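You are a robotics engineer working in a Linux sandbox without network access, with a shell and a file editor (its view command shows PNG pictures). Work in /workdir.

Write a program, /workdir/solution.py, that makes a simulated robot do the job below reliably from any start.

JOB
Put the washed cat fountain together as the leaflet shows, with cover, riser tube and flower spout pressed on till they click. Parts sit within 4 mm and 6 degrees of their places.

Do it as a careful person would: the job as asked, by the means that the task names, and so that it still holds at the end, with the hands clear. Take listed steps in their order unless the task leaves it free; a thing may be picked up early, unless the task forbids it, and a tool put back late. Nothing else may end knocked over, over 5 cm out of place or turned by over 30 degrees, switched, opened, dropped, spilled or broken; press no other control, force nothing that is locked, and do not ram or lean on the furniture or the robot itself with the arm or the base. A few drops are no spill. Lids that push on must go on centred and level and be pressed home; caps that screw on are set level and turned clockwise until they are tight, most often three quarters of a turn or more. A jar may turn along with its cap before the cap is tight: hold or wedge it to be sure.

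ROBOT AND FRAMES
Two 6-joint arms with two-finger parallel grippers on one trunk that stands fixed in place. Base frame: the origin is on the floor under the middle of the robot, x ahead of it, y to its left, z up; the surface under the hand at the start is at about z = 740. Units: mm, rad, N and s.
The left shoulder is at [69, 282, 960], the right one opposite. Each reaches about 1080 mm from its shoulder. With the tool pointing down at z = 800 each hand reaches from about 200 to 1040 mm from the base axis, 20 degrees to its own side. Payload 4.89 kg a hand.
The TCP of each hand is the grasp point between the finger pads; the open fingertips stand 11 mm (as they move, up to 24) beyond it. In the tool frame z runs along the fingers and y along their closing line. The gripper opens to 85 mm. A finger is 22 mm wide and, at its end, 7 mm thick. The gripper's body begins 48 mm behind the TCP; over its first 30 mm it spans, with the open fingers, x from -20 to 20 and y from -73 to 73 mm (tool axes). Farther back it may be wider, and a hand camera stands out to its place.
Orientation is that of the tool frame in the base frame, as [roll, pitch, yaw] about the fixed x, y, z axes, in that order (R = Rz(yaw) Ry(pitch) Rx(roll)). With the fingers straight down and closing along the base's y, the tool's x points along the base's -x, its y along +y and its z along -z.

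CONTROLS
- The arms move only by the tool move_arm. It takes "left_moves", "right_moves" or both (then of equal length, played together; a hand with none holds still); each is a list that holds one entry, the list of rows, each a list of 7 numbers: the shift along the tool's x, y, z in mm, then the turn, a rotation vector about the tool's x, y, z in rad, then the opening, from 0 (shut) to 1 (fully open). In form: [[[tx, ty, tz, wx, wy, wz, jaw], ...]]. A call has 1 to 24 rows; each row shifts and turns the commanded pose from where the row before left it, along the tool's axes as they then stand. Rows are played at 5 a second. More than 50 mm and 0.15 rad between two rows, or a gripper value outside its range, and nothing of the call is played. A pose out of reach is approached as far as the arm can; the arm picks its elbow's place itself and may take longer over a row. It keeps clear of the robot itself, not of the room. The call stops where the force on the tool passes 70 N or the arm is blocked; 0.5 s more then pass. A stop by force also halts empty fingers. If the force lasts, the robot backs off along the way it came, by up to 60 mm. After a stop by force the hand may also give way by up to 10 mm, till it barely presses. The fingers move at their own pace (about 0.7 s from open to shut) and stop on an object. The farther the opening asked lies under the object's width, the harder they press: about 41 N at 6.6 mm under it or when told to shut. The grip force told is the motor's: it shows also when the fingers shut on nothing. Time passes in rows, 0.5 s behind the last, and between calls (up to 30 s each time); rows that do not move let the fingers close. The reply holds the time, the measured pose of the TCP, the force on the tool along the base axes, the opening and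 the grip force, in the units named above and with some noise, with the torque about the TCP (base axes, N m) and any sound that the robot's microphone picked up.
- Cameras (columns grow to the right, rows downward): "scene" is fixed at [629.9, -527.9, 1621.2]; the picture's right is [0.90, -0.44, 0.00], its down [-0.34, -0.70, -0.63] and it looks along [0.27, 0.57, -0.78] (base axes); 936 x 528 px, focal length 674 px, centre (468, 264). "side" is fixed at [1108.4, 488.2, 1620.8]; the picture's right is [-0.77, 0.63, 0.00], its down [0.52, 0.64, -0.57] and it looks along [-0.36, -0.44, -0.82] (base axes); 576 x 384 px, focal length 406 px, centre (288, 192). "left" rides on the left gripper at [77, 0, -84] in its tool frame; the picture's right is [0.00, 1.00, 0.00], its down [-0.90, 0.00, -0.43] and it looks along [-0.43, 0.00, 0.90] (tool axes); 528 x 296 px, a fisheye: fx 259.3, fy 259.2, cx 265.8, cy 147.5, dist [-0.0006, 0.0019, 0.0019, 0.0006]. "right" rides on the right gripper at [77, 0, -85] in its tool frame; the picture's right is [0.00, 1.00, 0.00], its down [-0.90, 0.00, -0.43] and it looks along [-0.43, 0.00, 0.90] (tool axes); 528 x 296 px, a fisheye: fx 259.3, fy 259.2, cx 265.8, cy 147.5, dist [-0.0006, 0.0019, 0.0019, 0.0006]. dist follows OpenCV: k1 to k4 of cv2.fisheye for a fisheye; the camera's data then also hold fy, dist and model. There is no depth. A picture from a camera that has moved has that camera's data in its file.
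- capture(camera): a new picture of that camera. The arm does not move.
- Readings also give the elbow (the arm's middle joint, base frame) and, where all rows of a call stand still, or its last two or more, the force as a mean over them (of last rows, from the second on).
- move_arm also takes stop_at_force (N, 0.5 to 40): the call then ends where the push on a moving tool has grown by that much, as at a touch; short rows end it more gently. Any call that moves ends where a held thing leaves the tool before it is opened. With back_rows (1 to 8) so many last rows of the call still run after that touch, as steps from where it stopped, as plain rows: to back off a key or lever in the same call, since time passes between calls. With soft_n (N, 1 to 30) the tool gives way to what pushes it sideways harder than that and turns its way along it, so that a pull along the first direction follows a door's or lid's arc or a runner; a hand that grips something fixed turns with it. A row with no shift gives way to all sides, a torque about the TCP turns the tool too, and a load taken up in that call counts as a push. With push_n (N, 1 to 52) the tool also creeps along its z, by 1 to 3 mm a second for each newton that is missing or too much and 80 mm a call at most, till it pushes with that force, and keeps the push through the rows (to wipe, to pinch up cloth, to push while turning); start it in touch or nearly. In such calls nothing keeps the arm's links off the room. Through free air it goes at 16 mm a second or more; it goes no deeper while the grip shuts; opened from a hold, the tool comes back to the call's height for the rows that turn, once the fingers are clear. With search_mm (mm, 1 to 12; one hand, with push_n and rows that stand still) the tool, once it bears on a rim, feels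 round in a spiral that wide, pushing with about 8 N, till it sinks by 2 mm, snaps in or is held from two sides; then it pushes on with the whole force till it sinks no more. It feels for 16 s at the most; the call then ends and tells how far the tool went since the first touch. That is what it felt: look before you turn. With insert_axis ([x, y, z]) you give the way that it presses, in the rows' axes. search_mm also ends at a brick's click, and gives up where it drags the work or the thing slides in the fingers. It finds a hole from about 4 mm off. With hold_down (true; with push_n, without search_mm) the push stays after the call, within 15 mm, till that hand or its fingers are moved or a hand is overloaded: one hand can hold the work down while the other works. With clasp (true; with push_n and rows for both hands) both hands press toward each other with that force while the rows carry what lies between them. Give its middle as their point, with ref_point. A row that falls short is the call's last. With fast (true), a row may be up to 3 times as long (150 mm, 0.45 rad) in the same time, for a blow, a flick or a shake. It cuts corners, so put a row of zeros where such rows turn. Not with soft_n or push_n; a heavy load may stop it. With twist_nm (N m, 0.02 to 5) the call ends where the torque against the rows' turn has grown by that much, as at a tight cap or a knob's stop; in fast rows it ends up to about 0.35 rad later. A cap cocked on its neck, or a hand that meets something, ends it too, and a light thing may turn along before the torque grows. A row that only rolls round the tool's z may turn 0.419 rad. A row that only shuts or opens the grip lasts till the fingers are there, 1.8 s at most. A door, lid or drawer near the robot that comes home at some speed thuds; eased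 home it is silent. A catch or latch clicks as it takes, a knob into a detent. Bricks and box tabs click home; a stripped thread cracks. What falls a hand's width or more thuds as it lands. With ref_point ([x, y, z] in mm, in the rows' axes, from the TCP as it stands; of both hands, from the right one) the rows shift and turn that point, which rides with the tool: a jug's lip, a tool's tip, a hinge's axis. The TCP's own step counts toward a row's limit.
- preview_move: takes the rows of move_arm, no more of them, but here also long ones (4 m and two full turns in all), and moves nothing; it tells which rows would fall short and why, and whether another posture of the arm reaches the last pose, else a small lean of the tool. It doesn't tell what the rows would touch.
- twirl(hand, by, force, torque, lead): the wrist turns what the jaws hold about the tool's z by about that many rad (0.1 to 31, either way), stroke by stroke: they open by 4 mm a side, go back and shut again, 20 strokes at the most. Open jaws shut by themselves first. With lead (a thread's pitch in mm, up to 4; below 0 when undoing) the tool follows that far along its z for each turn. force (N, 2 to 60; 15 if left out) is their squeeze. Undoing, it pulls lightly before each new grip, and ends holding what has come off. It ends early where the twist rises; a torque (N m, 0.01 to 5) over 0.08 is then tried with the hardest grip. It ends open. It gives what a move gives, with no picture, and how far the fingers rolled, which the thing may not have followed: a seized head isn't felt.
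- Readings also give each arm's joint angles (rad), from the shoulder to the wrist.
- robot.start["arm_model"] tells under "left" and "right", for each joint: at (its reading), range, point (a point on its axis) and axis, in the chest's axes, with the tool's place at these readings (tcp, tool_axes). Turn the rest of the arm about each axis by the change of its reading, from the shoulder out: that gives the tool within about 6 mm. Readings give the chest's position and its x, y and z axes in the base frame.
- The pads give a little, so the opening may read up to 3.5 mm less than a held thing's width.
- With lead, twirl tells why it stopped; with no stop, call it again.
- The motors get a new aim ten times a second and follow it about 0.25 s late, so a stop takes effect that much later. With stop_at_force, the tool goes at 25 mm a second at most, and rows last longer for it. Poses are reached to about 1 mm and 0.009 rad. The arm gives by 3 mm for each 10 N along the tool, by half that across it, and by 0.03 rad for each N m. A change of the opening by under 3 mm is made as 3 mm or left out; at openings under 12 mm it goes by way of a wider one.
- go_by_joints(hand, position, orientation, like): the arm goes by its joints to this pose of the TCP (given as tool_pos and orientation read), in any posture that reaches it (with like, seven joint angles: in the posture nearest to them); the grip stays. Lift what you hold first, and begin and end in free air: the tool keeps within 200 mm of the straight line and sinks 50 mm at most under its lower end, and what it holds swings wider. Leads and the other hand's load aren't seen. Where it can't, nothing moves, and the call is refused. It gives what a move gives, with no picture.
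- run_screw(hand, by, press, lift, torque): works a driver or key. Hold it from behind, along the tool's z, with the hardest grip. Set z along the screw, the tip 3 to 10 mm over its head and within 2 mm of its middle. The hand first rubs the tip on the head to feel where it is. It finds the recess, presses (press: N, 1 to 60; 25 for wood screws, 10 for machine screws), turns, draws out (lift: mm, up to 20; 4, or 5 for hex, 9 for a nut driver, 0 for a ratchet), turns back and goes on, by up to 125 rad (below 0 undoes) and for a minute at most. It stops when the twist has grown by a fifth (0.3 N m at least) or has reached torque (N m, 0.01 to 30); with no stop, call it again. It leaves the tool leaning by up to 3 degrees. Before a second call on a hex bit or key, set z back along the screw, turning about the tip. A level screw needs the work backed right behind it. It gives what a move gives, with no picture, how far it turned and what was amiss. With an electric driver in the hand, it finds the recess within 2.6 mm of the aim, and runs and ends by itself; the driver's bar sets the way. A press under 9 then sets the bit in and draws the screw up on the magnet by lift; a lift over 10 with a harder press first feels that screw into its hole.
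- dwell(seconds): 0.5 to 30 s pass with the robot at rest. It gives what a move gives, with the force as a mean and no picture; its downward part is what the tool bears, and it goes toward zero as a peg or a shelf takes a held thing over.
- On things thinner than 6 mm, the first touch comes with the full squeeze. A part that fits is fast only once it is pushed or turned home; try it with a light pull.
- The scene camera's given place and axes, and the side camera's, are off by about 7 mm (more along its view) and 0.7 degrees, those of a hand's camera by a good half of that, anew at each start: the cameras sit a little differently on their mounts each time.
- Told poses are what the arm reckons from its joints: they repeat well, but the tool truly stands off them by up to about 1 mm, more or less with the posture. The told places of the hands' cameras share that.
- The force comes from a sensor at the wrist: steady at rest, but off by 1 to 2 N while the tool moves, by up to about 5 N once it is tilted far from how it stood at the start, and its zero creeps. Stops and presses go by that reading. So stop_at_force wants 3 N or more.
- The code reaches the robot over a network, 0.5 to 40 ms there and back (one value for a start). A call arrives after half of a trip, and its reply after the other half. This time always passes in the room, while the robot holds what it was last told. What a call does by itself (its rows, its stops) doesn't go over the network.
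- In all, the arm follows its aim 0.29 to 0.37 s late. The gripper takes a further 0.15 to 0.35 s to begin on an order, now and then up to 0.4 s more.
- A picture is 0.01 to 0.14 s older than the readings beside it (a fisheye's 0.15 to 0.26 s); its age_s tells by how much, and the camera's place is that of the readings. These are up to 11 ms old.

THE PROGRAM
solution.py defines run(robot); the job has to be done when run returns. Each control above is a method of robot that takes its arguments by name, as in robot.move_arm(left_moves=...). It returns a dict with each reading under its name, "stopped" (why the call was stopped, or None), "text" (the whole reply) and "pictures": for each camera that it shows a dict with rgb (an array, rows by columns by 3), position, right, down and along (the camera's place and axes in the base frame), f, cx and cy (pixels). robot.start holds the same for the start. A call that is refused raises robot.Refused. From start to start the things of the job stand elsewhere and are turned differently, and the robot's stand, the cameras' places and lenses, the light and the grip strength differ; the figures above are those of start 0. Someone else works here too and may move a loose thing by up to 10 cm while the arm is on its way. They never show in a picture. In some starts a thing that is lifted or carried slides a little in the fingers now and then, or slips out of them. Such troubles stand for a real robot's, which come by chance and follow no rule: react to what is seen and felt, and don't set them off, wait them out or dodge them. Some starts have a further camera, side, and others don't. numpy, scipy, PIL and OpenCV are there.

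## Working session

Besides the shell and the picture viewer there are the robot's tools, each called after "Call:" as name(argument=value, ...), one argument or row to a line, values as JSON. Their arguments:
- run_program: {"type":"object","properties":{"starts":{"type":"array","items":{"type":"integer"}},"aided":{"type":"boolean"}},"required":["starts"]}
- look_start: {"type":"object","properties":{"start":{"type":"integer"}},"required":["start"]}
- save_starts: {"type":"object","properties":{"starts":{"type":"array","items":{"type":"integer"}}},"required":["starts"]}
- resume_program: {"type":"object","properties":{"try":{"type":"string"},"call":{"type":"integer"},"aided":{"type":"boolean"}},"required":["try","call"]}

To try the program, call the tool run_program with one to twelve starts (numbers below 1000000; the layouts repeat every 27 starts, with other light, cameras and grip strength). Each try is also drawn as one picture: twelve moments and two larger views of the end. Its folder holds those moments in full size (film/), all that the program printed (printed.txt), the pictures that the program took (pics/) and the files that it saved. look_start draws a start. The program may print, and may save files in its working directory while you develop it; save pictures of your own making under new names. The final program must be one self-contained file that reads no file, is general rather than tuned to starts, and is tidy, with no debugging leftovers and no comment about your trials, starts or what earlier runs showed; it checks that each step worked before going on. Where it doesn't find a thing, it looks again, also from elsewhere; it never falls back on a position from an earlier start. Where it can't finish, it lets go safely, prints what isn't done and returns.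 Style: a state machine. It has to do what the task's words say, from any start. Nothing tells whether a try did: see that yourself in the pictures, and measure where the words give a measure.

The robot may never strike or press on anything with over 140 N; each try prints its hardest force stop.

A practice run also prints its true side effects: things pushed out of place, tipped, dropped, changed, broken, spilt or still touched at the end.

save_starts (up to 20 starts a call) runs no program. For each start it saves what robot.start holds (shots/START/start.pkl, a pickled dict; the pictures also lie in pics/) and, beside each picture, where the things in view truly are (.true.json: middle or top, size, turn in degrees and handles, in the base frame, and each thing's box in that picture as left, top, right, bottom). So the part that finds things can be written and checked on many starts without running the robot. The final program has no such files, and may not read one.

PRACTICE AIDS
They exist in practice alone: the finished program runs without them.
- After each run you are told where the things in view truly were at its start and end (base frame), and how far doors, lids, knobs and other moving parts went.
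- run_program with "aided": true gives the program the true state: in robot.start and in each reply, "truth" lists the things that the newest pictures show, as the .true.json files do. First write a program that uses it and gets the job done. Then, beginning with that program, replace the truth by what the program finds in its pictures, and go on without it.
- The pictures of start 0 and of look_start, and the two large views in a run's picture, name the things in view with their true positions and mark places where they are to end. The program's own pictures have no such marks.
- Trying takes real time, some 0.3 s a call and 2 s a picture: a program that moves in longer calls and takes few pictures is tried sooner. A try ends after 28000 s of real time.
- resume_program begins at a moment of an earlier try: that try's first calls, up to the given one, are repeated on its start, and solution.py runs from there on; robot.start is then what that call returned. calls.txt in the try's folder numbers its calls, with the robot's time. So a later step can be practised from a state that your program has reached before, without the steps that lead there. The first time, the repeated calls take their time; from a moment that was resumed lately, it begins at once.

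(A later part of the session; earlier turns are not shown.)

```bash
cd /workdir && cat dev/p5_world.py dev/p6_hand.py
```

```text
# --------------------------------------------------------------------------
# What is where
# --------------------------------------------------------------------------

class World:
    """The known poses of the board, the leaflet and the parts."""

    def __init__(self):
        self.board = self.leaflet = None
        self.poses = {}
        self.last_seen = {}
        self.mounted = [BASIN]

    def parts(self, without=None):
        return [(part.shape, pose) for part, pose in self.poses.items() if part is not without]

    def obstacles(self, without=None):
        return [(LEAFLET_ROOM, self.leaflet), (PEG, self.board @ PEG_ON_BOARD)] + self.parts(without)

    def floor(self, xy):
        """The height of the table or the board at (..., 2) places."""
        on_board = BOARD_RIM.distance(self.board.local(np.insert(xy, 2, TABLE_Z, -1))) < -3
        return TABLE_Z + BOARD.height * on_board

    def seat(self, part):
        """Where a part belongs, given where its base is."""
        base = self.poses[part.base]
        return Pose(base.p + part.height * Z, turn(Z, base.yaw))

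    def headroom(self, spheres):
        """The least gap between each stack of spheres and the table or the board."""
        return np.minimum(np.min(spheres[..., 2] - spheres[..., 3], 1) - TABLE_Z,
                          clearance(spheres, [(BOARD_RIM, self.board)]))

    def fountain_top(self):
        return max(self.poses[part].p[2] + part.shape.height for part in self.mounted)

    def lay_out(self, views):
        """Find the board, the leaflet and the basin."""
        board = find_board(views)
        leaflet = find_leaflet(views, board.pose)
        if min(board.score, leaflet.score) < 0.25:
            return False
        self.leaflet = leaflet.pose
        self.board = board.pose @ Pose(R=turn(Z, 0 if board.pose.local(leaflet.pose.p)[1] > 0 else 180))
        if BASIN not in self.poses:
            match = locate(BASIN, views, self)
            if match.score > 0.6 * BASIN.likely:
                self.poses[BASIN] = match.pose
        return BASIN in self.poses

    def lose(self, part):
        """Forget where a part is; with the basin, what is mounted in it."""
        for gone in self.mounted if part is BASIN else [part]:
            if gone in self.poses:
                self.last_seen[gone] = self.poses.pop(gone)

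    def search_points(self):
        """Places to look at: where missing parts last were, then all over the board."""
        points = [pose.p for part, pose in self.last_seen.items() if part not in self.poses][:1] * 3
        points += list(self.board.apply([(x, y, 0) for x in (-270, 0, 270) for y in (-110, 110)]))
        return [np.r_[point[:2], TABLE_Z + 20] for point in points]

    def take_stock(self, views):
        """Look for the missing parts in some views; tells whether none is missing now."""
        for part in PLAINEST_FIRST if views else ():
            if part not in self.poses and (part is BASIN or part not in self.mounted):
                match = locate(part, views, self)
                if match.score > part.likely:
                    self.poses[part] = match.pose
                    if part is BASIN:
                        for other in self.mounted[1:]:
                            self.poses[other] = self.last_seen[other].shifted(match.pose.p - self.last_seen[BASIN].p)
        return len(self.poses) == len(PLAINEST_FIRST)

    def refine(self, part, views):
        match = fit(part.shape, self.poses[part], views, AT_REST, things=self.parts(without=part), reaches=(3, 2))
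        if match.score > part.likely:
            self.poses[part] = match.pose

    def track_fountain(self, views, base):
        """Follow a shift of what is put together so far, then measure the part that the next goes on."""
        rim = DISH if DISH in self.mounted else BASIN
        for part in dict.fromkeys((rim, base)):
            before = self.poses[part]
            match = examine(part, before.p[:2], 5, views, self, before.p[2])
            if match.score < part.likely:
                return False
            for other in self.mounted if part is rim else ():
                self.poses[other] = self.poses[other].shifted(match.pose.p - before.p)
            self.poses[part] = match.pose
        return True

    def sits_right(self, part, view):
        """Whether a view shows a part upright in its place."""
        self.track_fountain([view], BASIN if DISH not in self.mounted else DISH) if part is not DISH else None
        seat = self.seat(part)
        match = examine(part, seat.p[:2], 5, [view], self, seat.p[2])
        if match.score < part.likely or np.linalg.norm(match.pose.p - seat.p) > 3.0:
            return False
        self.poses[part] = match.pose
        return not part.keyed or abs(wrap(match.pose.yaw - seat.yaw, part.period)) < 6


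def turned_like(part, pose, other):
    """Of the poses in which a part looks the same, the one nearest to another."""
    twist = bearing(pose.R.T @ other.R[:, 0])
    return pose @ Pose(R=turn(Z, twist - wrap(twist, part.period) if part.period else twist))


def stray(shape, a, b):
    """How far any point of a shape lies apart in two poses."""
    return np.linalg.norm(a.apply(shape.hull) - b.apply(shape.hull), axis=1).max()


def clearance(spheres, things, enough=25.0):
    """The least gap between each stack of (x, y, z, radius) spheres and some placed shapes."""
    gaps = np.full(spheres.shape[:2], enough)
    for shape, pose in things:
        hull = pose.apply(shape.hull)
        margin = spheres[..., 3:] + enough
        near = np.all((spheres[..., :3] > hull.min(0) - margin) & (spheres[..., :3] < hull.max(0) + margin), -1)
        if near.any():
            gaps[near] = np.minimum(gaps[near], shape.distance(pose.local(spheres[near, :3])) - spheres[near, 3])
    return gaps.min(1)


def find_board(views):
    chart = Chart(views, *TABLE_AREA, cell=10.0)
    return fit(BOARD, chart.panel(BOARD, TABLE_Z), views, (15, 15, 0.1, 0.01, 0.01, 3), reaches=(12, 6, 3))


def find_leaflet(views, board):
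    """The leaflet faces the board from one of its long sides."""
    behind = resting(LEAFLET, turn(X, LEAFLET_LEAN), (0, 262), 0)
    guesses = [board @ Pose(R=turn(Z, side + skew)) @ behind for side in (0, 180) for skew in (-1.2, 0, 1.2)]
    shifts = square_of_shifts(170, 4)
    shifts = shifts[np.abs(shifts[:, 1]) < 40] @ board.R.T
    guess = search(LEAFLET, guesses, views, shifts)[0][1]
    return fit(LEAFLET, guess, views, (10, 10, 0.1, 0.01, 0.01, 2), reaches=(6, 3))


def nearest_views(point, views, count):
    """The closest views that show a point."""
    good = [v for v in views if v.shows(v.project(point), 12)]
    return sorted(good, key=lambda v: np.linalg.norm(v.pose.p - point) + 300 * v.hidden(point[None])[0])[:count]


def examine(part, xy, reach, views, world, upright_on=None):
    """The best match for a part within reach of xy: resting somehow, or upright at a given height."""
    floor = float(world.floor(xy)) if upright_on is None else upright_on
    views = nearest_views(np.r_[xy, floor + part.shape.middle[2]], views, 2)
    if not views:
        return Match(None, 0.0, 0.0)
    turns = [turn(Z, yaw) for yaw in np.arange(0, part.period or 1, 12)]
    for tilt, spin in part.rests if upright_on is None else ():
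        turns += [turn(Z, yaw) @ turn(Y, tilt) @ turn(Z, spin) for yaw in range(0, 360, 15)]
    step = 1.3 * np.linalg.norm(views[0].pose.p - np.r_[xy, floor]) / views[0].focal[0]
    others = world.parts(without=part)
    ranked = search(part.shape, [resting(part.shape, R, xy, floor) for R in turns], views,
                    square_of_shifts(reach, step), others)
    return max((fit(part.shape, guess, views, AT_REST, things=others, reaches=(4, 3, 2)) for _, guess in ranked[:3]),
               key=lambda match: match.score)


def locate(part, views, world):
    """The best match for a part anywhere on or near the board."""
    corners = world.board.apply(BOARD.hull)[:, :2]
    best = Match(None, 0.0, 0.0)
    for colour, size, height in part.patches:
        chart = Chart(views, corners.min(0) - 130, corners.max(0) + 130, cell=max(2.5, size / 20))
        before = world.leaflet.local(np.insert(chart.xy, 2, TABLE_Z, -1))
        taken = (before[..., 2] < 8) & (np.abs(before[..., 0]) < LEAFLET_ROOM.hull[:, 0].max())
        for shape, pose in world.parts(without=part):
            taken |= chart.footprint(pose.apply(shape.hull))
        for xy in chart.spots(colour, TABLE_Z + BOARD.height + height, size, 4, taken):
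            best = max(best, examine(part, xy, 9 + size / 12, views, world), key=lambda match: match.score)
            if best.score > part.likely + 0.15:
                return best
    return best


def calibrate(mount, views, world):
    """Find a camera's mount and the basin's pose together."""
    match = fit(BASIN.shape, world.poses[BASIN], views, (6, 6, 0.5, 0.3, 0.3, 0.1), mount=mount,
                reaches=(14, 10, 7, 5, 3))
    match = examine(BASIN, match.pose.p[:2], 2, views, world)
    return fit(BASIN.shape, match.pose, views, (2, 2, 0.5, 0.3, 0.3, 4), mount=mount, reaches=(3, 2, 2))


# --------------------------------------------------------------------------
# Hands. A stance is (x, y, z, yaw, pitch) of the tool; see attitude().
# --------------------------------------------------------------------------

class Setback(Exception):
    """A step did not go as planned."""


def tool_poses(stances):
    return stances[..., :3], attitude(stances[..., 3], stances[..., 4])


def stances_of(p, R):
    """The stances nearest to some tool poses."""
    yaw = bearing(R[..., 1]) - 90
    ahead = np.sum(turn(Z, yaw)[..., 0] * R[..., 2], -1)
    return np.concatenate([p, np.stack([yaw, np.degrees(np.arctan2(ahead, -R[..., 2, 2]))], -1)], -1)


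def raised(stances, by):
    return stances + np.array([0, 0, by, 0, 0])


def in_steps(waypoints, stride, swing):
    """Stances along a path, at most stride mm and swing degrees apart."""
    steps = [np.zeros((0, 5))]
    for a, b in zip(waypoints, waypoints[1:]):
        count = math.ceil(max(np.linalg.norm(b[:3] - a[:3]) / stride, np.linalg.norm(b[3:] - a[3:]) / swing, 1))
        steps.append(np.linspace(a, b, count + 1)[1:])
    return np.vstack(steps)


@dataclass
class Load:
    """A part between the fingers, with its pose in the tool's axes."""
    part: Part
    pose: Pose
    width: float

    def spheres(self):
        shape = self.part.shape
        cell = shape.radius / 6
        cloud = shape.middle + cell * (np.indices((13, 13, 13)).reshape(3, -1).T - 6)
        cloud = cloud[shape.distance(cloud) < 0.6 * cell]
        return np.c_[self.pose.apply(cloud), np.full(len(cloud), 0.3 * cell)]


class Hand:
    """One arm with its gripper and its camera."""

    def __init__(self, robot, side):
        self.robot, self.side = robot, side
        self.linkage = Linkage(robot.start["arm_model"][side], np.array(robot.start["chest position"]))
        self.outward = np.sign(self.linkage.shoulder[1])
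        self.mount = Mount()
        self.opening = FULL_OPENING
        self.load = None
        self.heard_click = False
        self.read(robot.start)

    def read(self, reply):
        self.pose = Pose(reply[self.side + "_tool_pos"],
                         Rotation.from_euler("xyz", reply[self.side + "_orientation"]).as_matrix())
        self.width = reply[self.side + "_width"]
        self.heard_click |= any(word in str(reply.get("heard")) for word in ("snap", "click"))

    @property
    def stance(self):
        return self.unwound(stances_of(self.pose.p, self.pose.R))

    def unwound(self, stance):
        """The same stance with its yaw counted the way the wrist rolls."""
        roll = self.linkage.solve(*tool_poses(stance[None]))[1][0]
        near = bearing(stance[:2] - self.linkage.shoulder[:2]) - roll
        return np.r_[stance[:3], near + wrap(stance[3] - near), stance[4]]

    def slack(self, stances):
        """How far (mm or degrees) the stances stay inside the arm's reach and the wrist's roll."""
        reach, roll, _ = self.linkage.solve(*tool_poses(stances))
        return np.minimum(reach, self.linkage.roll_limit - np.abs(roll)) - 8

    def spheres(self, stances, opening):
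        """Spheres over the arm, the hand and its load, the bulkier ones with a margin."""
        p, R = tool_poses(stances)
        riding = [finger_spheres(opening), BODY_SPHERES + (0, 0, 0, 3)] + ([self.load.spheres()] if self.load else [])
        return np.concatenate([carried(np.vstack(riding), p, R), self.linkage.body(p, R) + (0, 0, 0, 12)], 1)

    def send(self, rows, **options):
        """Play rows of (shift, turn) at the present opening; tells whether something ended them early."""
        rows = [[*map(float, row), self.opening / FULL_OPENING] for row in rows]
        for first in range(0, len(rows), 24):
            reply = self.robot.move_arm(**{self.side + "_moves": [rows[first:first + 24]]}, **options)
            self.read(reply)
            if self.load and self.width < self.load.width - 6:
                raise Setback(f"the {self.load.part.name} left the fingers")
            if reply["stopped"]:
                return True
        return False

    def rows_to(self, waypoints, stride, swing):
        rows, before = [], self.pose
        for p, R in zip(*tool_poses(in_steps([self.stance, *waypoints], stride, swing))):
            rows.append(np.r_[before.local(p), Rotation.from_matrix(before.R.T @ R).as_rotvec()])
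            before = Pose(p, R)
        return rows

    def move(self, *waypoints):
        """Go through free air and come to rest."""
        stride, swing = (28, 6) if self.load else (42, 8)
        stopped = self.send(self.rows_to(waypoints, stride, swing) + [np.zeros(6)] * 2)
        if stopped or np.linalg.norm(self.pose.p - waypoints[-1][:3]) > 15:
            raise Setback(f"the {self.side} arm was held up on its way")

    def feel(self, stance, force=5.0):
        """Go slowly to a stance, or till the hand touches something; tells whether it did."""
        return self.send(self.rows_to([stance], 4.5, 2), stop_at_force=force)

    def push_down(self, force, rows=6, **options):
        down = [float(v) for v in -self.pose.R[2]]
        self.send([np.zeros(6)] * rows, push_n=force, insert_axis=down, **options)

    def wait(self):
        self.send([np.zeros(6)] * 2)

    def set_fingers(self, opening):
        self.opening = float(np.clip(opening, 0, FULL_OPENING))
        self.wait()

    def look(self):
        picture = self.robot.capture(camera=self.side)["pictures"][self.side]
        own = np.vstack([finger_spheres(self.width), PALM_SPHERES])
        load = (self.load.part.shape, self.pose @ self.load.pose) if self.load else None
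        return View(picture, self.mount, carried(own, self.pose.p[None], self.pose.R[None])[0], load)


def measure_load(hand, view, world):
    """Correct how the held part sits between the fingers, where it may have slid or swung."""
    load, bare = hand.load, replace_load(view)
    shape, pose = load.part.shape, hand.pose @ load.pose
    pads = hand.pose.apply(0.6 * tip_reach(load.width) * Z)
    swings = [Pose(pads, turn(hand.pose.R[:, 1], a)) @ Pose(-pads) @ pose for a in (0, -7, 7, -14, 14, -24, 24)]
    match = fit(shape, pose, [bare], (0.7, 0.4, 0.7, 0.4, 2, 2), hand.pose.R, reaches=(4, 3, 2))
    if match.score < load.part.likely + 0.1:
        shifts = square_of_shifts(9, 0.75, hand.pose.R[:, 0], hand.pose.R[:, 2])
        guess = search(shape, swings, [bare], shifts)[0][1]
        slid = fit(shape, guess, [bare], (2, 0.4, 2, 0.4, 4, 3), hand.pose.R, reaches=(4, 3, 2))
        match = slid if slid.score > match.score + 0.08 else match
    if match.score < 0.6 * load.part.likely:
        return False
    load.pose = hand.pose.inverse() @ match.pose
    return True


def replace_load(view):
    bare = copy.copy(view)
    bare.load = None
    return bare
```

```bash
cd /workdir && cat dev/p7_plan.py dev/hooks.py dev/build.sh
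```

```text
# --------------------------------------------------------------------------
# Planning
# --------------------------------------------------------------------------

HOVER = 80.0                            # how far over its goal a hand stops to look
STEEPEST = 76.0                         # the most that a hand pitches
PITCHES = np.arange(-180, 180, 7.5)     # of the hand against a part's axis
DEPTHS = np.arange(7.5, -2, -1.5)       # how far the fingertips may pass the held place


def stance_costs(hand, stances, openings, world, things, hover=HOVER):
    """How awkward each stance is; infinite where the arm can't take it or hover over it."""
    slack = np.minimum(hand.slack(stances), hand.slack(raised(stances, hover)))
    costs = (stances[:, 4] / 40) ** 2 + np.clip(1 - slack / 40, 0, None) ** 2
    costs += 0.1 * np.abs(wrap(stances[:, 3] - hand.stance[3])) / 90
    good = np.flatnonzero((slack > 0) & (np.abs(stances[:, 4]) <= STEEPEST))
    room = np.full(len(stances), np.inf)
    for opening in openings:
        spheres = hand.spheres(stances[good], opening)
        above = world.headroom(spheres) > 1.2
        good = good[above]
        room[good] = np.minimum(room[good], clearance(spheres[above], things, 8.0))
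        good = good[room[good] > 1.0]
    result = np.full(len(stances), np.inf)
    result[good] = costs[good] + 1.5 * (1 - room[good] / 8) ** 2
    return result


def route(hand, goal, world):
    """Waypoints of the lowest clear way to a stance."""
    start, goal = hand.stance, hand.unwound(goal)

    def gaps(stances):
        spheres = hand.spheres(stances, hand.load.width if hand.load else max(hand.opening, hand.width))
        return np.minimum(clearance(spheres, world.obstacles()), world.headroom(spheres))

    needed = min(12.0, gaps(np.array([start, goal])).min() - 1)
    for height in (0, *np.arange(max(start[2], goal[2]), 1140, 30)):
        for pull in (0, 0.08, 0.2):
            over = [np.r_[s[:2] + pull * (hand.linkage.shoulder[:2] - s[:2]), max(s[2], height), s[3:]]
                    for s in (start, goal)]
            waypoints = [s for s, end in zip(over, (start, goal)) if np.abs(s - end).max() > 1] + [goal]
            steps = in_steps([start, *waypoints], 12, 4)
            rolls = hand.linkage.solve(*tool_poses(np.vstack([start, steps])))[1]
            if hand.slack(steps).min() > -6 and np.abs(np.diff(rolls)).max() < 40 and gaps(steps).min() > needed:
                return waypoints
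    raise Setback(f"the {hand.side} arm has no clear way")


def viewpoints(hand, target, distance, world):
    """Stances from which the hand's camera looks at a point, with their costs."""
    yaws, pitches = (a.ravel() for a in np.meshgrid(np.arange(-180, 180, 15.0), (-30, -15, 0, 15, 30.0)))
    stances = np.c_[target - attitude(yaws, pitches) @ (CAMERA_AT + distance * CAMERA_AIM), yaws, pitches]
    costs = stance_costs(hand, stances, (FULL_OPENING,), world, world.obstacles(), hover=0)
    spheres = hand.spheres(stances, FULL_OPENING)
    costs[(spheres[..., 2].min(1) < TABLE_Z + 90) | (clearance(spheres, world.obstacles()) < 20)] = np.inf
    return stances, costs


def novelty(stances, earlier):
    """How far (rad) each stance is turned from the nearest of some earlier ones, up to 1.5."""
    result = np.full(len(stances), 1.5)
    for other in earlier:
        result = np.minimum(result, Rotation.from_matrix(attitude(*other[3:]).T @ tool_poses(stances)[1]).magnitude())
    return result


def pressing_stance(hand, part, world):
    """A stance with the shut fingertips on the top of a part."""
    yaws, pitches = (a.ravel() for a in np.meshgrid(np.arange(-180, 180, 15.0), np.arange(-30, 31, 7.5)))
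    tips = np.c_[7 * np.sign(pitches), 0 * yaws, np.full(len(yaws), tip_reach(0))]
    top = world.poses[part].p + part.shape.height * Z
    stances = np.c_[top - np.einsum("nij,nj->ni", attitude(yaws, pitches), tips), yaws, pitches]
    costs = stance_costs(hand, stances, (0,), world, world.obstacles(without=part), hover=45) + np.abs(pitches) / 15
    if not np.isfinite(costs.min()):
        raise Setback(f"the {part.name} can't be reached for pressing")
    return hand.unwound(stances[costs.argmin()])


@dataclass
class Plan:
    """How a part is taken and put down. The grasp is (height, width, yaw, pitch, depth) on the part."""
    hand: Hand
    grasp: np.ndarray
    opening: float
    place: np.ndarray
    goal: Pose
    cost: float


def grasp_stances(pose, grasps):
    """The stances that hold a placed part by some grasps, and how far their closing lines are off level."""
    height, width, yaw, pitch, depth = np.moveaxis(grasps, -1, 0)
    R = pose.R @ attitude(yaw, pitch)
    p = pose.p + height[..., None] * pose.axis + (depth - tip_reach(width))[..., None] * R[..., 2]
    return stances_of(p, R), np.abs(R[..., 2, 1])


def best_yaws(hand, part, pose, grip, play, world, turned_freely):
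    """For each pitch and depth of a grip on a placed part: the least cost, its grasp and its stance."""
    height, width, yaw = grip
    if pose.tilt > 10 and not part.period:
        yaws = bearing(pose.R[2]) + np.array([0, 180])
    else:
        yaws = yaw + np.arange(0, 360, 15 if turned_freely or not part.period else part.period)
    grasps = np.stack(np.broadcast_arrays(height, width, yaws[:, None, None], PITCHES[:, None], DEPTHS), -1)
    grasps = grasps.reshape(-1, 5)
    stances, slope = grasp_stances(pose, grasps)
    level = np.flatnonzero((slope < 0.2) & (np.abs(stances[:, 4]) <= STEEPEST))
    costs = np.full(len(grasps), np.inf)
    costs[level] = stance_costs(hand, stances[level], (width, width + play), world, world.obstacles(without=part))
    level = np.flatnonzero(np.isfinite(costs))
    own = clearance(hand.spheres(stances[level], width + 14), [(part.shape, pose)], 3.0)
    costs[level[own < 2]] = np.inf
    size = len(PITCHES) * len(DEPTHS)
    best = costs.reshape(-1, size).argmin(0) * size + np.arange(size)
    return costs[best], grasps[best], stances[best]


def plan_move(part, goals, hands, world):
    """The best way to take a part from where it is to one of some poses, or None."""
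    for play in (13.0, 7.0):
        plans = []
        for hand, grip in ((hand, grip) for hand in hands for grip in part.grips):
            taking, grasps, _ = best_yaws(hand, part, world.poses[part], grip, play, world, False)
            for goal in goals if np.isfinite(taking).any() else ():
                upright = goal.tilt < 10 and not part.keyed
                leaving, _, places = best_yaws(hand, part, goal, grip, 7.0, world, upright)
                costs = taking + leaving + 0.25 * (DEPTHS.max() - grasps[:, 4])
                k = costs.argmin()
                plans.append(Plan(hand, grasps[k], grip[1] + play, places[k], goal, costs[k]))
        best = min(plans, key=lambda plan: plan.cost, default=None)
        if best and np.isfinite(best.cost):
            return best
    return None


def placing_stance(plan, load, goal):
    """The planned stance, corrected so that the part as it is really held comes to a pose."""
    stance = plan.place.copy()
    R = attitude(*stance[3:])
    held, wanted = load.pose.axis, goal.axis @ R
    stance[4] += wrap(np.degrees(math.atan2(held[0], held[2]) - math.atan2(wanted[0], wanted[2])))
    if load.part.keyed and goal.tilt < 10:
        stance[3] += wrap(goal.yaw - Pose(R=attitude(*stance[3:]) @ load.pose.R).yaw, load.part.period)
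    stance[:3] = goal.p - attitude(*stance[3:]) @ load.pose.p
    return plan.hand.unwound(stance)


def spare_poses(part, hands, world):
    """Free places on the board, in easy reach, where a part can be put down to be taken anew."""
    pose, radius = world.poses[part], part.shape.radius
    spots = square_of_shifts(330, 22)
    spots = world.board.apply(spots[np.all(np.abs(spots[:, :2]) < BOARD.hull[:, :2].max(0) - 0.7 * radius - 10, 1)])
    probes = np.c_[spots + (BOARD.height + 10) * Z, np.full(len(spots), radius)]
    room = clearance(probes[:, None], world.obstacles(without=part), 45.0)
    shoulders = np.array([hand.linkage.shoulder for hand in hands])
    ways = np.linalg.norm(spots[:, None, :2] - shoulders[:, :2], axis=2)
    costs = np.maximum(ways.min(1), 740) + 0.2 * np.linalg.norm(spots - pose.p, axis=1) - 4 * room
    costs[room < 15] = np.inf
    for _ in range(3):
        k = costs.argmin()
        if np.isfinite(costs[k]):
            inward = bearing(shoulders[ways[k].argmin()] - spots[k])
            for tilt, spin in sorted(((0, 0), *part.rests)):
                for yaw in (inward, inward + 50, inward - 50) if 0 < tilt < pose.tilt + 20 else [inward] * (not tilt):
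                    yield resting(part.shape, turn(Z, yaw) @ turn(Y, tilt) @ turn(Z, spin), spots[k],
                                  TABLE_Z + BOARD.height)
        costs[np.linalg.norm(spots - spots[k], axis=1) < 80] = np.inf


def plan_fitting(part, hands, world):
    return plan_move(part, [world.seat(part).shifted(part.drop * Z)], hands, world)


def plan_regrasp(part, hands, world):
    """A move to a spare pose from which the part can be fitted, or that at least turns it up."""
    now, fallback = world.poses[part], None
    for goal in spare_poses(part, hands, world):
        plan = plan_move(part, [goal], hands, world)
        if plan:
            world.poses[part] = goal
            onward = plan_fitting(part, hands, world)
            world.poses[part] = now
            if onward:
                return plan
            if fallback is None and goal.tilt < now.tilt - 20:
                fallback = plan
    return fallback


# ======== development hooks (not part of the final program) ========
import pickle as _pk, time as _tm
np.set_printoptions(precision=1, suppress=True, linewidth=200)
_TN={BASIN:'fountain basin',PUMP:'fountain pump',IMPELLER:'pump impeller',COVER:'impeller cover',TUBE:'riser tube',DISH:'drinking dish',RING:'carbon filter ring',FLOWER:'flower spout'}
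class _D: truth={}; t=0; log=[]; npic=0; job=None; t0=_tm.time()
class _Spy:
    def __init__(s,r): s._r=r; s.start=r.start; s.Refused=r.Refused; s._note(r.start)
    def _note(s,o):
        for t in o.get('truth') or []: _D.truth[t['name']]=t
        _D.t=o.get('t',_D.t)
    def move_arm(s,**k):
        o=s._r.move_arm(**k); s._note(o); side='left' if 'left_moves' in k else 'right'
        extra={a:b for a,b in k.items() if not a.endswith('moves') and a!='insert_axis'}
        other=[l for l in o['text'].split('\n') if l and not l.startswith(('left_','right_','t:','chest','truth','left joints allow','right joints allow'))]
        if extra or other or o['stopped']:
            print('      move',extra,'p',np.array(o[side+'_tool_pos']),'F',np.array(o[side+'_contact_force']),'w',o[side+'_width'],[l[:200] for l in other])
        return o
    def capture(s,**k):
        o=s._r.capture(**k); s._note(o); _D.npic+=1; return o
def _err(part,pose):
    t=_D.truth.get(_TN[part])
    if not t or pose is None: return ''
    h=pose.apply(part.shape.hull); c=(h.min(0)+h.max(0))/2
    return 'ERR %s tilt %s'%(c-t['centre'],t['tilt'])+(' dyaw %.0f'%wrap(pose.yaw-t['yaw'],part.period) if part.period else '')
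def _fmt(part,m):
    return '%s none'%part.name if m.pose is None else '%s %.2f seen %.2f at %s tilt %.1f yaw %.0f %s'%(part.name,m.score,m.seen,m.pose.p,m.pose.tilt,m.pose.yaw,_err(part,m.pose))
_examine=examine
def examine(part,xy,reach,views,world,*a):
    m=_examine(part,xy,reach,views,world,*a); print('    examine',[v.n for v in views][-3:],_fmt(part,m))
    _D.log.append(('examine',part.name,np.array(xy),reach,[v.n for v in views],a,m.score,m.pose and (m.pose.p,m.pose.R),{p.name:(q.p,q.R) for p,q in world.poses.items()})); return m
_look=Hand.look
_views=[]
def _hl(self):
    v=_look(self); v.n=len(_views)
    _views.append(dict(side=self.side,rgb=v.rgb.astype(np.uint8),told=(v.told.p,v.told.R),focal=v.focal,centre=v.centre,fisheye=v.fisheye,blockers=v.blockers,tool=(self.pose.p,self.pose.R),width=self.width,
        load=self.load and (self.load.part.name,v.load[1].p,v.load[1].R),truth=dict(_D.truth),state=_D.state)); return v
Hand.look=_hl
_ml=measure_load
def measure_load(hand,view,*a):
    b=hand.load.pose; r=_ml(hand,view,*a); n=hand.load.pose
    print('    in hand',r,'shift',n.p-b.p,'turn',np.degrees(Rotation.from_matrix(n.R@b.R.T).as_rotvec()),_err(hand.load.part,hand.pose@n)); return r
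_cal=calibrate
def calibrate(mount,views,world):
    m=_cal(mount,views,world); print('    mount',mount.error[:3],np.degrees(mount.error[3:])*10,_fmt(BASIN,m)); return m
def _wrap(name):
    f=getattr(Job,name)
    def g(self):
        _D.state=name
        print('%s [%s] t=%.0f real %.0f %s %s'%(name.upper(),self.to_do[0].name if self.to_do else '',_D.t,_tm.time()-_D.t0,self.hand.side,self.hand.stance),flush=True)
        r=f(self)
        if name=='choose': print('    plan',self.plan.hand.side,'grasp',self.plan.grasp,'place',self.plan.place,'cost %.1f'%self.plan.cost,'REGRASP'*self.regrasping)
        if name=='grasp' and self.hand.load: print('    width',self.hand.load.width)
        return r
    g.__name__=name; setattr(Job,name,g)
for _n in STATES if 'STATES' in globals() else 'survey calibrate find choose approach grasp set_aside carry insert verify press recover stop'.split(): _wrap(_n)
def run(robot):
    job=Job(_Spy(robot))
    try: job.run()
    finally:
        w=job.world
        _pk.dump(dict(views=_views,log=_D.log,mounts={h.side:h.mount.error for h in job.hands},board=w.board and (w.board.p,w.board.R),leaflet=w.leaflet and (w.leaflet.p,w.leaflet.R),start={k:v for k,v in robot.start.items() if k!='pictures'}),open('dbg.pkl','wb'))
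        print('END t=%.0f real %.0f pics %d'%(_D.t,_tm.time()-_D.t0,_D.npic))
#!/bin/bash
cd /workdir
cat dev/p0_*.py dev/p1_*.py dev/p2_*.py dev/p3_vision.py dev/p3_vision_b.py dev/p[4-9]_*.py > solution.py
[ "$1" = final ] || cat dev/hooks.py >> solution.py
python -c "import ast,sys; ast.parse(open('solution.py').read())" && wc -l solution.py
```

```bash
cd /workdir && cat dev/p8_job.py; cat dev/lib.py
```

```text
# --------------------------------------------------------------------------
# The job, as a state machine: each state is a method that returns the next
# --------------------------------------------------------------------------

PARKED = np.array([500, 450, 1070, 0, 0.0])
SURVEY = np.array([(620, 400, 1070, 0, 0), (720, 130, 1070, 0, 0), (860, 290, 1060, 0, 10.0)])
SETBACKS_A_PART = 7


class GiveUp(Exception):
    """The job can't be finished."""


class Job:
    def __init__(self, robot):
        self.robot = robot
        self.hands = [Hand(robot, side) for side in ("left", "right")]
        self.hand = self.hands[0]
        self.world = World()
        self.views = []             # pictures in which the parts still being looked for may show
        self.to_do = list(LEAFLET_ORDER)
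        self.plan = None
        self.calibrated = self.regrasping = self.clicked = False
        self.presses = self.setbacks = self.replans = 0

    @property
    def part(self):
        return self.to_do[0]

    def run(self):
        state = self.survey
        while state:
            try:
                state = state()
            except (Setback, self.robot.Refused) as setback:
                print(f"{state.__name__}: {setback}")
                self.setbacks += 1
                state = self.recover if self.setbacks <= SETBACKS_A_PART else self.stop
            except GiveUp as reason:
                print(reason)
                state = self.stop

    # ---- moving about ----

    def use(self, hand):
        """Work with one hand, with the other out of the way."""
        if hand is not self.hand:
            self.park(self.hand)
            self.hand = hand
        return hand

    def park(self, hand):
        self.travel(hand, PARKED * (1, hand.outward, 1, 1, 1))

    def travel(self, hand, stance):
        if self.world.leaflet:
            hand.move(*route(hand, stance, self.world))
        else:
            hand.move(np.r_[hand.stance[:2], stance[2], hand.stance[3:]], hand.unwound(stance))

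    def look_at(self, target, distance, unlike=()):
        """A picture of a place, from an easy stance that differs from some earlier ones."""
        options = []
        for hand in (hand for hand in self.hands if not hand.load):
            stances, costs = viewpoints(hand, target, distance, self.world)
            costs += 0.5 * (hand is not self.hand) - novelty(stances, unlike)
            options.append((costs.min(), stances[costs.argmin()], hand))
        cost, stance, hand = min(options, key=lambda option: option[0])
        if np.isfinite(cost):
            self.travel(self.use(hand), stance)
            self.views.append(hand.look())
        return stance

    # ---- getting to know the table ----

    def survey(self):
        """Find the board, the leaflet and the basin from high up."""
        world = self.world
        for hand in self.hands:
            self.travel(hand, PARKED * (1, hand.outward, 1, 1, 1))
        for shift in ((0, 0), (-130, 60), (0, 160)):
            for hand in self.hands:
                for stance in SURVEY:
                    self.travel(self.use(hand), (stance + (*shift, 0, 0, 0)) * (1, hand.outward, 1, 1, 1))
                    self.views.append(hand.look())
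            if world.lay_out(self.views):
                return self.calibrate
        raise GiveUp("the drying board, the leaflet or the basin was not found")

    def calibrate(self):
        """Learn how each hand's camera sits, from pictures of the basin taken all round."""
        world = self.world
        for hand in (self.hand, *(hand for hand in self.hands if hand is not self.hand)):
            self.use(hand)
            taken, views = [], []
            for distance in (300, 210, 300, 210):
                stances, costs = viewpoints(hand, world.poses[BASIN].p + 30 * Z, distance, world)
                costs -= 3 * novelty(stances, taken)
                if np.isfinite(costs.min()):
                    taken.append(stances[costs.argmin()])
                    self.travel(hand, taken[-1])
                    views.append(hand.look())
            match = calibrate(hand.mount, views, world)
            if match.score < BASIN.likely:
                raise Setback("the basin's pictures don't agree")
            world.poses[BASIN] = match.pose
            self.views += views
        world.lay_out(self.views)
        self.calibrated = True
        return self.find

    def find(self):
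        """Find every part whose place isn't known, looking from more places while one is missing."""
        world = self.world
        taken = []
        for target in (None, *world.search_points()):
            if target is not None:
                taken.append(self.look_at(target, 280, taken))
            if world.take_stock(self.views):
                break
        self.views = []
        for part in (BASIN, self.part):
            if part not in world.poses:
                raise GiveUp(f"the {part.name} was not found")
        return self.carry if self.hand.load else self.choose

    # ---- taking a part ----

    def choose(self):
        """Plan how to fit the next part, or else how to put it down so that it can be."""
        self.plan = plan_fitting(self.part, self.hands, self.world)
        self.regrasping = self.plan is None
        if self.regrasping:
            self.plan = plan_regrasp(self.part, self.hands, self.world)
        if self.plan is None:
            raise GiveUp(f"there is no way to take the {self.part.name}")
        return self.approach

    def picking_stance(self):
        return self.hand.unwound(grasp_stances(self.world.poses[self.part], self.plan.grasp)[0])

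    def still_there(self, views):
        """Update the next part's pose from close pictures; tells whether it was about where it was thought to be."""
        part, world = self.part, self.world
        before = world.poses[part]
        match = examine(part, before.apply(part.shape.middle)[:2], 12, views, world)
        if match.score < part.likely:
            world.lose(part)
            self.views = views[-1:]
            return False
        world.poses[part] = turned_like(part, match.pose, before)
        return stray(part.shape, world.poses[part], before) < 6

    def approach(self):
        """Come down over the part, looking twice, since someone may move it."""
        hand = self.use(self.plan.hand)
        hand.opening = self.plan.opening
        self.travel(hand, raised(self.picking_stance(), HOVER))
        views = [hand.look()]
        if self.still_there(views):
            top = self.world.poses[self.part].apply(self.part.shape.hull)[:, 2].max()
            stance = self.picking_stance()
            tips = hand.spheres(stance[None], hand.opening)[0, :len(finger_spheres(0)), 2].min()
            if hand.feel(raised(stance, max(top + 8 - tips, 20))):
                raise Setback(f"the hand touched something over the {self.part.name}")
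            hand.wait()
            views.append(hand.look())
            if self.still_there(views[-1:]):
                self.world.refine(self.part, views)
                return self.grasp
            hand.move(raised(stance, HOVER))
        self.replans += 1
        if self.replans > 8:
            raise Setback(f"the {self.part.name} keeps turning up elsewhere")
        return self.choose if self.part in self.world.poses else self.find

    def grasp(self):
        hand, part, world = self.hand, self.part, self.world
        stance, width = self.picking_stance(), self.plan.grasp[1]
        hand.move(np.r_[stance[:2], hand.stance[2], stance[3:]])
        if hand.feel(stance) and hand.pose.p[2] > stance[2] + 2:
            raise Setback(f"the fingers met something beside the {part.name}")
        hand.set_fingers(0)
        if not width - 4.5 < hand.width < width + 3.5:
            raise Setback(f"the fingers shut to {hand.width:.0f} mm on the {part.name}")
        held = hand.pose.inverse() @ world.poses.pop(part)
        held.p[1] -= held.apply(self.plan.grasp[0] * Z)[1]
        hand.load = Load(part, held, hand.width)
        self.clicked, self.presses = False, 0
        hand.move(raised(hand.stance, HOVER))
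        return self.set_aside if self.regrasping else self.carry

    def let_go(self):
        """Open the fingers a little and rise clear of the part."""
        hand = self.hand
        load, hand.load = hand.load, None
        self.world.poses[load.part] = hand.pose @ load.pose
        hand.set_fingers(load.width + 9)
        top = self.world.poses[load.part].apply(load.part.shape.hull)[:, 2].max()
        hand.move(raised(hand.stance, np.clip(top + 60 - hand.pose.p[2], 50, HOVER)))

    def set_aside(self):
        """Put the held part down on a spare place."""
        hand, plan = self.hand, self.plan
        stance = placing_stance(plan, hand.load, plan.goal)
        self.travel(hand, raised(stance, HOVER))
        hand.move(raised(stance, 25))
        hand.feel(raised(stance, -4), 4.0)
        self.let_go()
        self.world.poses[self.part] = plan.goal
        return self.choose

    # ---- fitting it ----

    def carry(self):
        """Bring the part over its place; measure that place and how the part is held."""
        hand, world = self.use(self.plan.hand), self.world
        load = hand.load
        stance = placing_stance(self.plan, load, world.seat(load.part))
        hover = raised(stance, world.fountain_top() + 16 - world.seat(load.part).p[2])
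        beside = hover + np.outer((1, -1), np.r_[attitude(*hover[3:])[:, 1] * (load.part.shape.radius + 22), 0, 0])
        costs = stance_costs(hand, beside, (load.width,), world, world.obstacles(), hover=0)
        costs += np.linalg.norm(beside[:, :3] - hand.pose.p, axis=1) / 200
        views = []
        for stop in [beside[costs.argmin()]] * bool(np.isfinite(costs.min())) + [hover]:
            self.travel(hand, stop)
            views.append(hand.look())
        if not measure_load(hand, views[-1], world):
            raise Setback(f"the {load.part.name} doesn't show between the fingers as it was taken")
        if not world.track_fountain(views, load.part.base):
            self.views = views
            world.lose(BASIN)
            return self.find
        return self.insert

    def insert(self):
        """Lower the part onto its place, feeling for it if it catches on a rim."""
        hand, part = self.hand, self.part
        seat = self.world.seat(part)
        stance = placing_stance(self.plan, hand.load, seat)

        def home():
            return hand.pose.p[2] - stance[2] < 2.5 + part.drop

        hand.heard_click = False
        self.travel(hand, np.r_[stance[:2], hand.stance[2], stance[3:]])
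        hand.feel(raised(stance, -3), 4.0)
        if not home():
            hand.push_down(8)
        if not home():
            hand.push_down(10, search_mm=5)
        if not home():
            raise Setback(f"the {part.name} stays {hand.pose.p[2] - stance[2]:.0f} mm over its place")
        if not part.drop:
            hand.push_down(14)
        self.clicked = hand.heard_click
        self.let_go()
        self.world.poses[part] = seat
        return self.verify

    def verify(self):
        """See that the part sits in its place."""
        part, world = self.part, self.world
        view = self.hand.look()
        if not world.sits_right(part, view):
            raise Setback(f"the {part.name} doesn't sit in its place")
        if part.clicks and not self.clicked:
            return self.press
        world.mounted.append(self.to_do.pop(0))
        self.setbacks = self.replans = 0
        if not self.to_do:
            return self.stop
        return self.choose if self.part in world.poses else self.find

    def press(self):
        """Press the part home with the shut fingertips, till it clicks."""
        hand, part = self.hand, self.part
        self.presses += 1
        if self.presses > 2:
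            raise Setback(f"the {part.name} doesn't click")
        stance = pressing_stance(hand, part, self.world)
        hand.opening = 0.0
        self.travel(hand, raised(stance, 45))
        hand.move(raised(stance, 8))
        hand.heard_click = False
        if hand.feel(raised(stance, -5)):
            for force in (34, 52):
                if not hand.heard_click:
                    hand.push_down(force, rows=8)
        self.clicked = hand.heard_click
        hand.move(raised(stance, 45))
        hand.set_fingers(60)
        return self.verify

    # ---- when things go wrong, and at the end ----

    def recover(self):
        """Get clear, then take stock again."""
        hand, world = self.hand, self.world
        if hand.load and hand.width < hand.load.width - 6:
            world.poses[hand.load.part] = hand.pose @ hand.load.pose
            hand.load = None
        elif not hand.load and hand.width > hand.opening + 3:
            hand.set_fingers(hand.width + 9)
        hand.move(raised(hand.stance, np.clip(TABLE_Z + 180 - hand.pose.p[2], 20, HOVER + 30)))
        if hand.load:
            return self.set_aside if self.regrasping else self.carry
        hand.set_fingers(FULL_OPENING)
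        self.views = []
        if not self.calibrated:
            return self.survey
        world.lose(self.part)
        return self.find

    def put_down(self, hand):
        """Set what a hand holds on the board, as it is held."""
        part = hand.load.part
        pose = self.world.poses[part] = hand.pose @ hand.load.pose
        spot = next(spare_poses(part, self.hands, self.world))
        del self.world.poses[part]
        goal = resting(part.shape, pose.R, spot.p[:2], TABLE_Z + BOARD.height)
        stance = hand.stance + (*(goal.p - pose.p), 0, 0)
        self.travel(self.use(hand), raised(stance, HOVER))
        hand.feel(raised(stance, -4), 4.0)
        self.let_go()

    def stop(self):
        """Leave the hands empty and clear, and tell what isn't done."""
        try:
            for hand in (self.hand, *self.hands):
                if hand.load:
                    self.put_down(hand)
                self.park(hand)
        except (Setback, self.robot.Refused) as setback:
            print(f"stop: {setback}")
        if self.to_do:
            print("Not fitted: " + ", ".join(part.name for part in self.to_do))
        else:
            print("The fountain is put together.")


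def run(robot):
    Job(robot).run()
import pickle, sys, glob, json, time, os
if os.path.exists('/workdir/v/m.png'): os.remove('/workdir/v/m.png')
for f in sorted(glob.glob('/workdir/dev/p[0-9]*.py')): exec(compile(open(f).read(),f,'exec'))
np.set_printoptions(precision=2,suppress=True,linewidth=160)
def overlay(view,shape,pose,half=None,sc=4,things=(),size=360,draw=True):
    c=view.project(pose.apply(shape.middle)); 
    if half is None: half=1.15*shape.radius*view.focal[0]/np.linalg.norm(view.pose.p-pose.apply(shape.middle))
    sc=size/2/half
    M=np.array([[sc,0,size/2-sc*c[0]],[0,sc,size/2-sc*c[1]]])
    im=cv2.warpAffine((255*(view.rgb/255)**0.75).astype(np.uint8),M,(size,size),flags=cv2.INTER_CUBIC)[...,::-1].copy()
    if draw:
        o=Outline(shape,pose,view,things)
        if len(o.points):
            px,n=o.in_picture(pose)
            for p,ct in zip(px*sc+M[:,2],o.contrasts): cv2.circle(im,tuple(int(round(v*8)) for v in p),8,(0,0,255) if ct else (255,255,0),-1,cv2.LINE_AA,3)
    return im
def grid(ims,cols,out='/workdir/v/m.png'):
    h=max(i.shape[0] for i in ims); w=max(i.shape[1] for i in ims)
    M=np.zeros((-(-len(ims)//cols)*h,cols*w,3),np.uint8)
    for k,i in enumerate(ims): M[k//cols*h:k//cols*h+i.shape[0],k%cols*w:k%cols*w+i.shape[1]]=i
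    cv2.imwrite(out,M)
SH={'fountain basin':BASIN,'fountain pump':PUMP,'pump impeller':IMPELLER,'impeller cover':COVER,'riser tube':TUBE,'drinking dish':DISH,'carbon filter ring':RING,'flower spout':FLOWER}; TN={v:k for k,v in SH.items()}
def hand_spheres(w): return np.vstack([finger_spheres(w),PALM_SPHERES])
def load_survey(s,fixed=False):
    st,log,T=pickle.load(open(f'/workdir/data/survey{s}.pkl','rb'))
    M={c:Mount() for c in ('left','right','scene','side')}
    vs=[View(p,M[c],carried(hand_spheres(85),np.array([o[c+'_tool_pos']]),Rotation.from_euler('xyz',o[c+'_orientation']).as_matrix()[None])[0]) if c in('left','right') else View(p,M[c]) for c,p,o in log if fixed or c in('left','right')]
    return vs,T,M
```

```bash
cd /workdir && cut -c1-210 runs/013_start3/printed.txt | grep -v "^    examine.* 0\.[0-3][0-9] seen" | head -120
```

```text
SURVEY [pump] t=0 real 0 left [ 590.2  435.5 1001.8    0.    -0. ]
    examine [3, 4, 5] basin 0.63 seen 1.00 at [790.5 -13.  748.9] tilt 1.0 yaw 112 ERR [ 3.1 -7.2 -1.1] tilt 0 dyaw -82
CALIBRATE [pump] t=23 real 39 right [ 860.7 -290.4 1060.4    0.1   10. ]
    examine [7, 8, 9] basin 0.95 seen 0.99 at [789.1  -5.8 749.2] tilt 0.1 yaw 16 ERR [ 1.  -0.9 -0.8] tilt 0 dyaw 2
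    mount [ 1.2 -4.  -2. ] [-4.3  7.   0. ] basin 0.96 seen 1.00 at [789.   -5.8 749.2] tilt 0.1 yaw 14 ERR [ 0.9 -0.9 -0.8] tilt 0 dyaw 0
    examine [11, 12, 13] basin 0.90 seen 0.99 at [788.5  -5.2 750. ] tilt 0.3 yaw 10 ERR [0.3 0.1 0. ] tilt 0 dyaw -4
    mount [ 3.2  2.3 -8. ] [-3.3 -0.5  4.1] basin 0.94 seen 0.99 at [788.3  -5.3 750.2] tilt 0.2 yaw 13 ERR [ 0.3 -0.1  0.2] tilt 0 dyaw -1
FIND [pump] t=82 real 99 left [ 787.9   -5.5  891.2 -164.9    0.3]
    examine [11, 12, 13] dish 0.89 seen 0.79 at [ 772.7 -232.7  750.5] tilt 1.3 yaw -4 ERR [-0.3 -0.6  0.3] tilt 0
    examine [11, 12, 13] flower spout 0.62 seen 1.00 at [831.2 330.2 749.4] tilt 0.1 yaw 31 ERR [ 0.2  0.2 -0.5] tilt 0 dyaw 1
    examine [11, 12, 13] cover 0.91 seen 1.00 at [928.3  47.1 749.3] tilt 0.1 yaw -5 ERR [ 1.3 -0.9 -0. ] tilt 0
    examine [11, 12, 13] impeller 0.71 seen 1.00 at [686.1 311.7 748.9] tilt 0.1 yaw 51 ERR [ 1.1  1.6 -1.4] tilt 0 dyaw 3
    examine [11, 12, 13] pump 0.43 seen 1.00 at [884.8 162.6 749.5] tilt 0.1 yaw 34 ERR [203.8 -23.4  -0. ] tilt 0 dyaw -43
    examine [11, 12, 13] pump 0.86 seen 0.96 at [681.  187.6 748.8] tilt 0.3 yaw 76 ERR [ 0.   1.5 -0.7] tilt 0 dyaw -1
    examine [11, 12, 13] filter ring 0.81 seen 1.00 at [885.  173.9 749.1] tilt 0.2 yaw 0 ERR [ 1.  -0.  -0.6] tilt 0
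    examine [11, 12, 13] riser tube 0.91 seen 0.77 at [764.  177.2 757.6] tilt 90.1 yaw -155 ERR [-0.7 -0.9 -0.5] tilt 90
CHOOSE [pump] t=82 real 106 left [ 787.9   -5.5  891.2 -164.9    0.3]
    plan right grasp [ 18.   43.8 270.    0.    7.5] place [788.3  -5.3 787.7 -76.9   0. ] cost 0.7 
APPROACH [pump] t=82 real 107 left [ 787.9   -5.5  891.2 -164.9    0.3]
    examine [14] pump 0.70 seen 1.00 at [681.4 185.1 749.3] tilt 0.6 yaw 77 ERR [ 0.2 -0.8 -0.3] tilt 0 dyaw -0
      move {'stop_at_force': 5.0} p [681.6 184.8 802.4] F [0.5 0.1 0.6] w 57.2 []
    examine [15] pump 0.70 seen 1.00 at [681.5 185.3 749.3] tilt 0.7 yaw 77 ERR [ 0.4 -0.6 -0.3] tilt 0 dyaw -0
GRASP [pump] t=111 real 132 right [681.6 184.7 802.6 -13.2   0.7]
      move {'stop_at_force': 5.0} p [681.6 184.9 779.7] F [0.9 0.1 0.5] w 57.2 []
    width 44.0
CARRY [pump] t=120 real 142 right [681.5 184.8 860.1 -13.2   1.1]
    in hand True shift [-0.3 -0.3 -0.2] turn [-0.2 -0.2  0.1] ERR [-0.2 -0.4 -0.8] tilt 1 dyaw 0
    examine [16, 17] basin 0.97 seen 0.80 at [788.9  -5.8 749.5] tilt 0.4 yaw 15 ERR [ 0.7 -0.4 -0.5] tilt 0 dyaw 1
INSERT [pump] t=125 real 151 right [788.3  -6.6 855.3 -76.9   0.1]
      move {'stop_at_force': 4.0} p [789.5  -5.9 786.8] F [0.8 0.2 0.6] w 44.0 ["stopped in row 16 (right hand): the force on the tool changed by as much as was asked; the commanded pose now lies on the row's l
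      move {'push_n': 14} p [789.6  -5.9 786.7] F [-3.2 -1.4 13.5] w 44.0 []
VERIFY [pump] t=137 real 171 right [789.1  -5.7 838.7 -75.5   0. ]
    examine [18] basin 0.96 seen 0.76 at [788.7  -6.  749.3] tilt 0.3 yaw 15 ERR [ 0.6 -0.7 -0.7] tilt 0 dyaw 1
    examine [18] pump 0.77 seen 0.94 at [788.8  -5.5 755.2] tilt 0.5 yaw 14 ERR [-0.3 -0.4 -0.4] tilt 0 dyaw -1
CHOOSE [impeller] t=137 real 173 right [789.1  -5.7 838.7 -75.5   0. ]
    plan left grasp [ 25.   17.  315.    0.    7.5] place [788.8  -5.5 813.3  -0.5   0. ] cost 0.2 
APPROACH [impeller] t=137 real 175 right [789.1  -5.7 838.7 -75.5   0. ]
    examine [19] impeller 0.67 seen 1.00 at [686.  309.5 749.1] tilt 0.1 yaw 48 ERR [ 0.9 -0.5 -1.2] tilt 0 dyaw -0
      move {'stop_at_force': 5.0} p [686.1 310.3 809.6] F [0.  0.6 0.1] w 29.6 []
    examine [20] impeller 0.79 seen 1.00 at [686.2 309.4 749. ] tilt 0.1 yaw 48 ERR [ 1.2 -0.6 -1.3] tilt 0 dyaw -0
GRASP [impeller] t=153 real 191 left [685.9 310.3 809.5   2.9  -0.1]
      move {'stop_at_force': 5.0} p [685.7 309.2 789.9] F [-1.  -0.1  1.1] w 29.6 []
    width 16.8
CARRY [impeller] t=161 real 200 left [685.8 310.  870.    3.4   0.3]
    in hand True shift [-0.5  0.2 -0.1] turn [-0.2  0.   0.3] ERR [ 1.4  0.2 -1.4] tilt 0 dyaw -0
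    examine [21, 22] basin 0.93 seen 0.71 at [788.5  -4.9 750.2] tilt 0.5 yaw 170 ERR [0.1 0.4 0.3] tilt 0 dyaw -24
    examine [21, 22] pump 0.64 seen 0.94 at [788.5  -4.2 755.7] tilt 0.5 yaw 13 ERR [-0.6  0.7  0.2] tilt 0 dyaw -2
INSERT [impeller] t=165 real 209 left [787.6  -4.9 864.6  -0.9   0.2]
      move {'stop_at_force': 4.0} p [788.6  -5.2 809.3] F [0.7 1.3 1.5] w 16.8 ["stopped in row 14 (left hand): the force on the tool changed by as much as was asked; the commanded pose now lies on the row's li
VERIFY [impeller] t=175 real 223 left [788.2  -4.8 858.8  -0.4   0.2]
    examine [23] basin 0.94 seen 0.76 at [788.3  -5.  750.1] tilt 0.2 yaw 14 ERR [0.2 0.2 0.1] tilt 0 dyaw 0
    examine [23] impeller 0.47 seen 0.83 at [788.1  -5.  763.1] tilt 0.0 yaw 49 ERR [ 0.1  0.  -1.1] tilt 0 dyaw 0
CHOOSE [cover] t=175 real 224 left [788.2  -4.8 858.8  -0.4   0.2]
    plan left grasp [  9.   31.6 345.   15.    3. ] place [783.4  -5.4 809.4  12.8  15. ] cost 2.0 
APPROACH [cover] t=175 real 226 left [788.2  -4.8 858.8  -0.4   0.2]
    examine [24] cover 0.83 seen 1.00 at [927.7  47.6 749.3] tilt 0.1 yaw 4 ERR [ 0.6 -0.3 -0. ] tilt 0
      move {'stop_at_force': 5.0} p [923.9  48.9 801. ] F [-0.1  0.  -0.2] w 44.4 []
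    examine [25] cover 0.78 seen 1.00 at [927.3  47.6 749.6] tilt 0.5 yaw -2 ERR [ 0.3 -0.4  0.3] tilt 0
GRASP [cover] t=184 real 234 left [923.9  48.9 801.3 -19.7  15. ]
      move {'stop_at_force': 5.0} p [921.7  49.7 777.7] F [ 0.  -0.1 -0.7] w 44.4 []
    width 30.8
CARRY [cover] t=190 real 243 left [922.   49.9 857.3 -25.   15.6]
    in hand True shift [-0.4 -0.4 -0.1] turn [ 0.1 -0.8 -0.9] ERR [ 0.7  0.1 -0.6] tilt 0
    examine [26, 27] basin 0.78 seen 0.75 at [788.   -5.  750.3] tilt 0.2 yaw -0 ERR [-0.2 -0.1  0.3] tilt 0 dyaw -14
    examine [26, 27] pump 0.52 seen 0.78 at [788.1  -4.8 755.5] tilt 0.5 yaw 14 ERR [ 0.   0.2 -0. ] tilt 0 dyaw -0
INSERT [cover] t=194 real 254 left [782.7  -6.  852.9  12.8  15.2]
      move {'stop_at_force': 4.0} p [783.1  -5.6 811.5] F [-0.3  0.5  1.8] w 30.8 ["stopped in row 11 (left hand): the force on the tool changed by as much as was asked; the commanded pose now lies on the row's
      move {'push_n': 14} p [783.4  -6.  810.6] F [-1.   0.8 13.6] w 30.8 []
VERIFY [cover] t=207 real 278 left [782.9  -5.9 860.7  12.9  14.1]
    examine [28] basin 0.84 seen 0.80 at [788.   -4.9 750.4] tilt 0.3 yaw 15 ERR [-1.3 -0.1  0.4] tilt 0 dyaw 1
    examine [28] cover 0.70 seen 1.00 at [789.8  -4.5 781.3] tilt 0.1 yaw 2 ERR [ 1.8  0.5 -2.1] tilt 0
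PRESS [cover] t=207 real 280 left [782.9  -5.9 860.7  12.9  14.1]
      move {'stop_at_force': 5.0} p [790.4  -4.3 832.2] F [-0.1  0.3  1.6] w 0.0 ["stopped in row 3 (left hand): the force on the tool changed by as much as was asked; the commanded pose now lies on the row's l
      move {'push_n': 34} p [790.6  -4.4 830.7] F [-4.7  2.1 33.7] w 0.0 ['heard: snap']
press: the left arm was held up on its way
RECOVER [cover] t=216 real 295 left [789.4  -5.2 856.2  15.3  -0.2]
FIND [cover] t=220 real 299 left [789.2  -5.1 920.2  15.3  -0.5]
the cover was not found
STOP [cover] t=264 real 345 right [ 936.3 -268.2  938.4  150.2  -15.1]
Not fitted: cover, riser tube, dish, filter ring, flower spout
END t=272 real 351 pics 38
```

```bash
cd /workdir && grep -n "push_n" runs/013_start3/calls.txt | cut -c1-300; sed -n 92,104p runs/013_start3/calls.txt | cut -c1-420; grep "stopped in row" runs/013_start3/printed.txt | head -1
```

```text
92 206.8 s move_arm
93 206.9 s capture
94 209.8 s move_arm
95 211.1 s move_arm
96 212.3 s move_arm
97 214.6 s move_arm
98 216.0 s move_arm
99 217.5 s move_arm
100 219.5 s move_arm
101 220.8 s move_arm
102 220.9 s capture
103 224.6 s move_arm
104 224.6 s capture
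      move {'stop_at_force': 4.0} p [789.5  -5.9 786.8] F [0.8 0.2 0.6] w 44.0 ["stopped in row 16 (right hand): the force on the tool changed by as much as was asked; the commanded pose now lies on the row's line, as far along as the tool got"]
```

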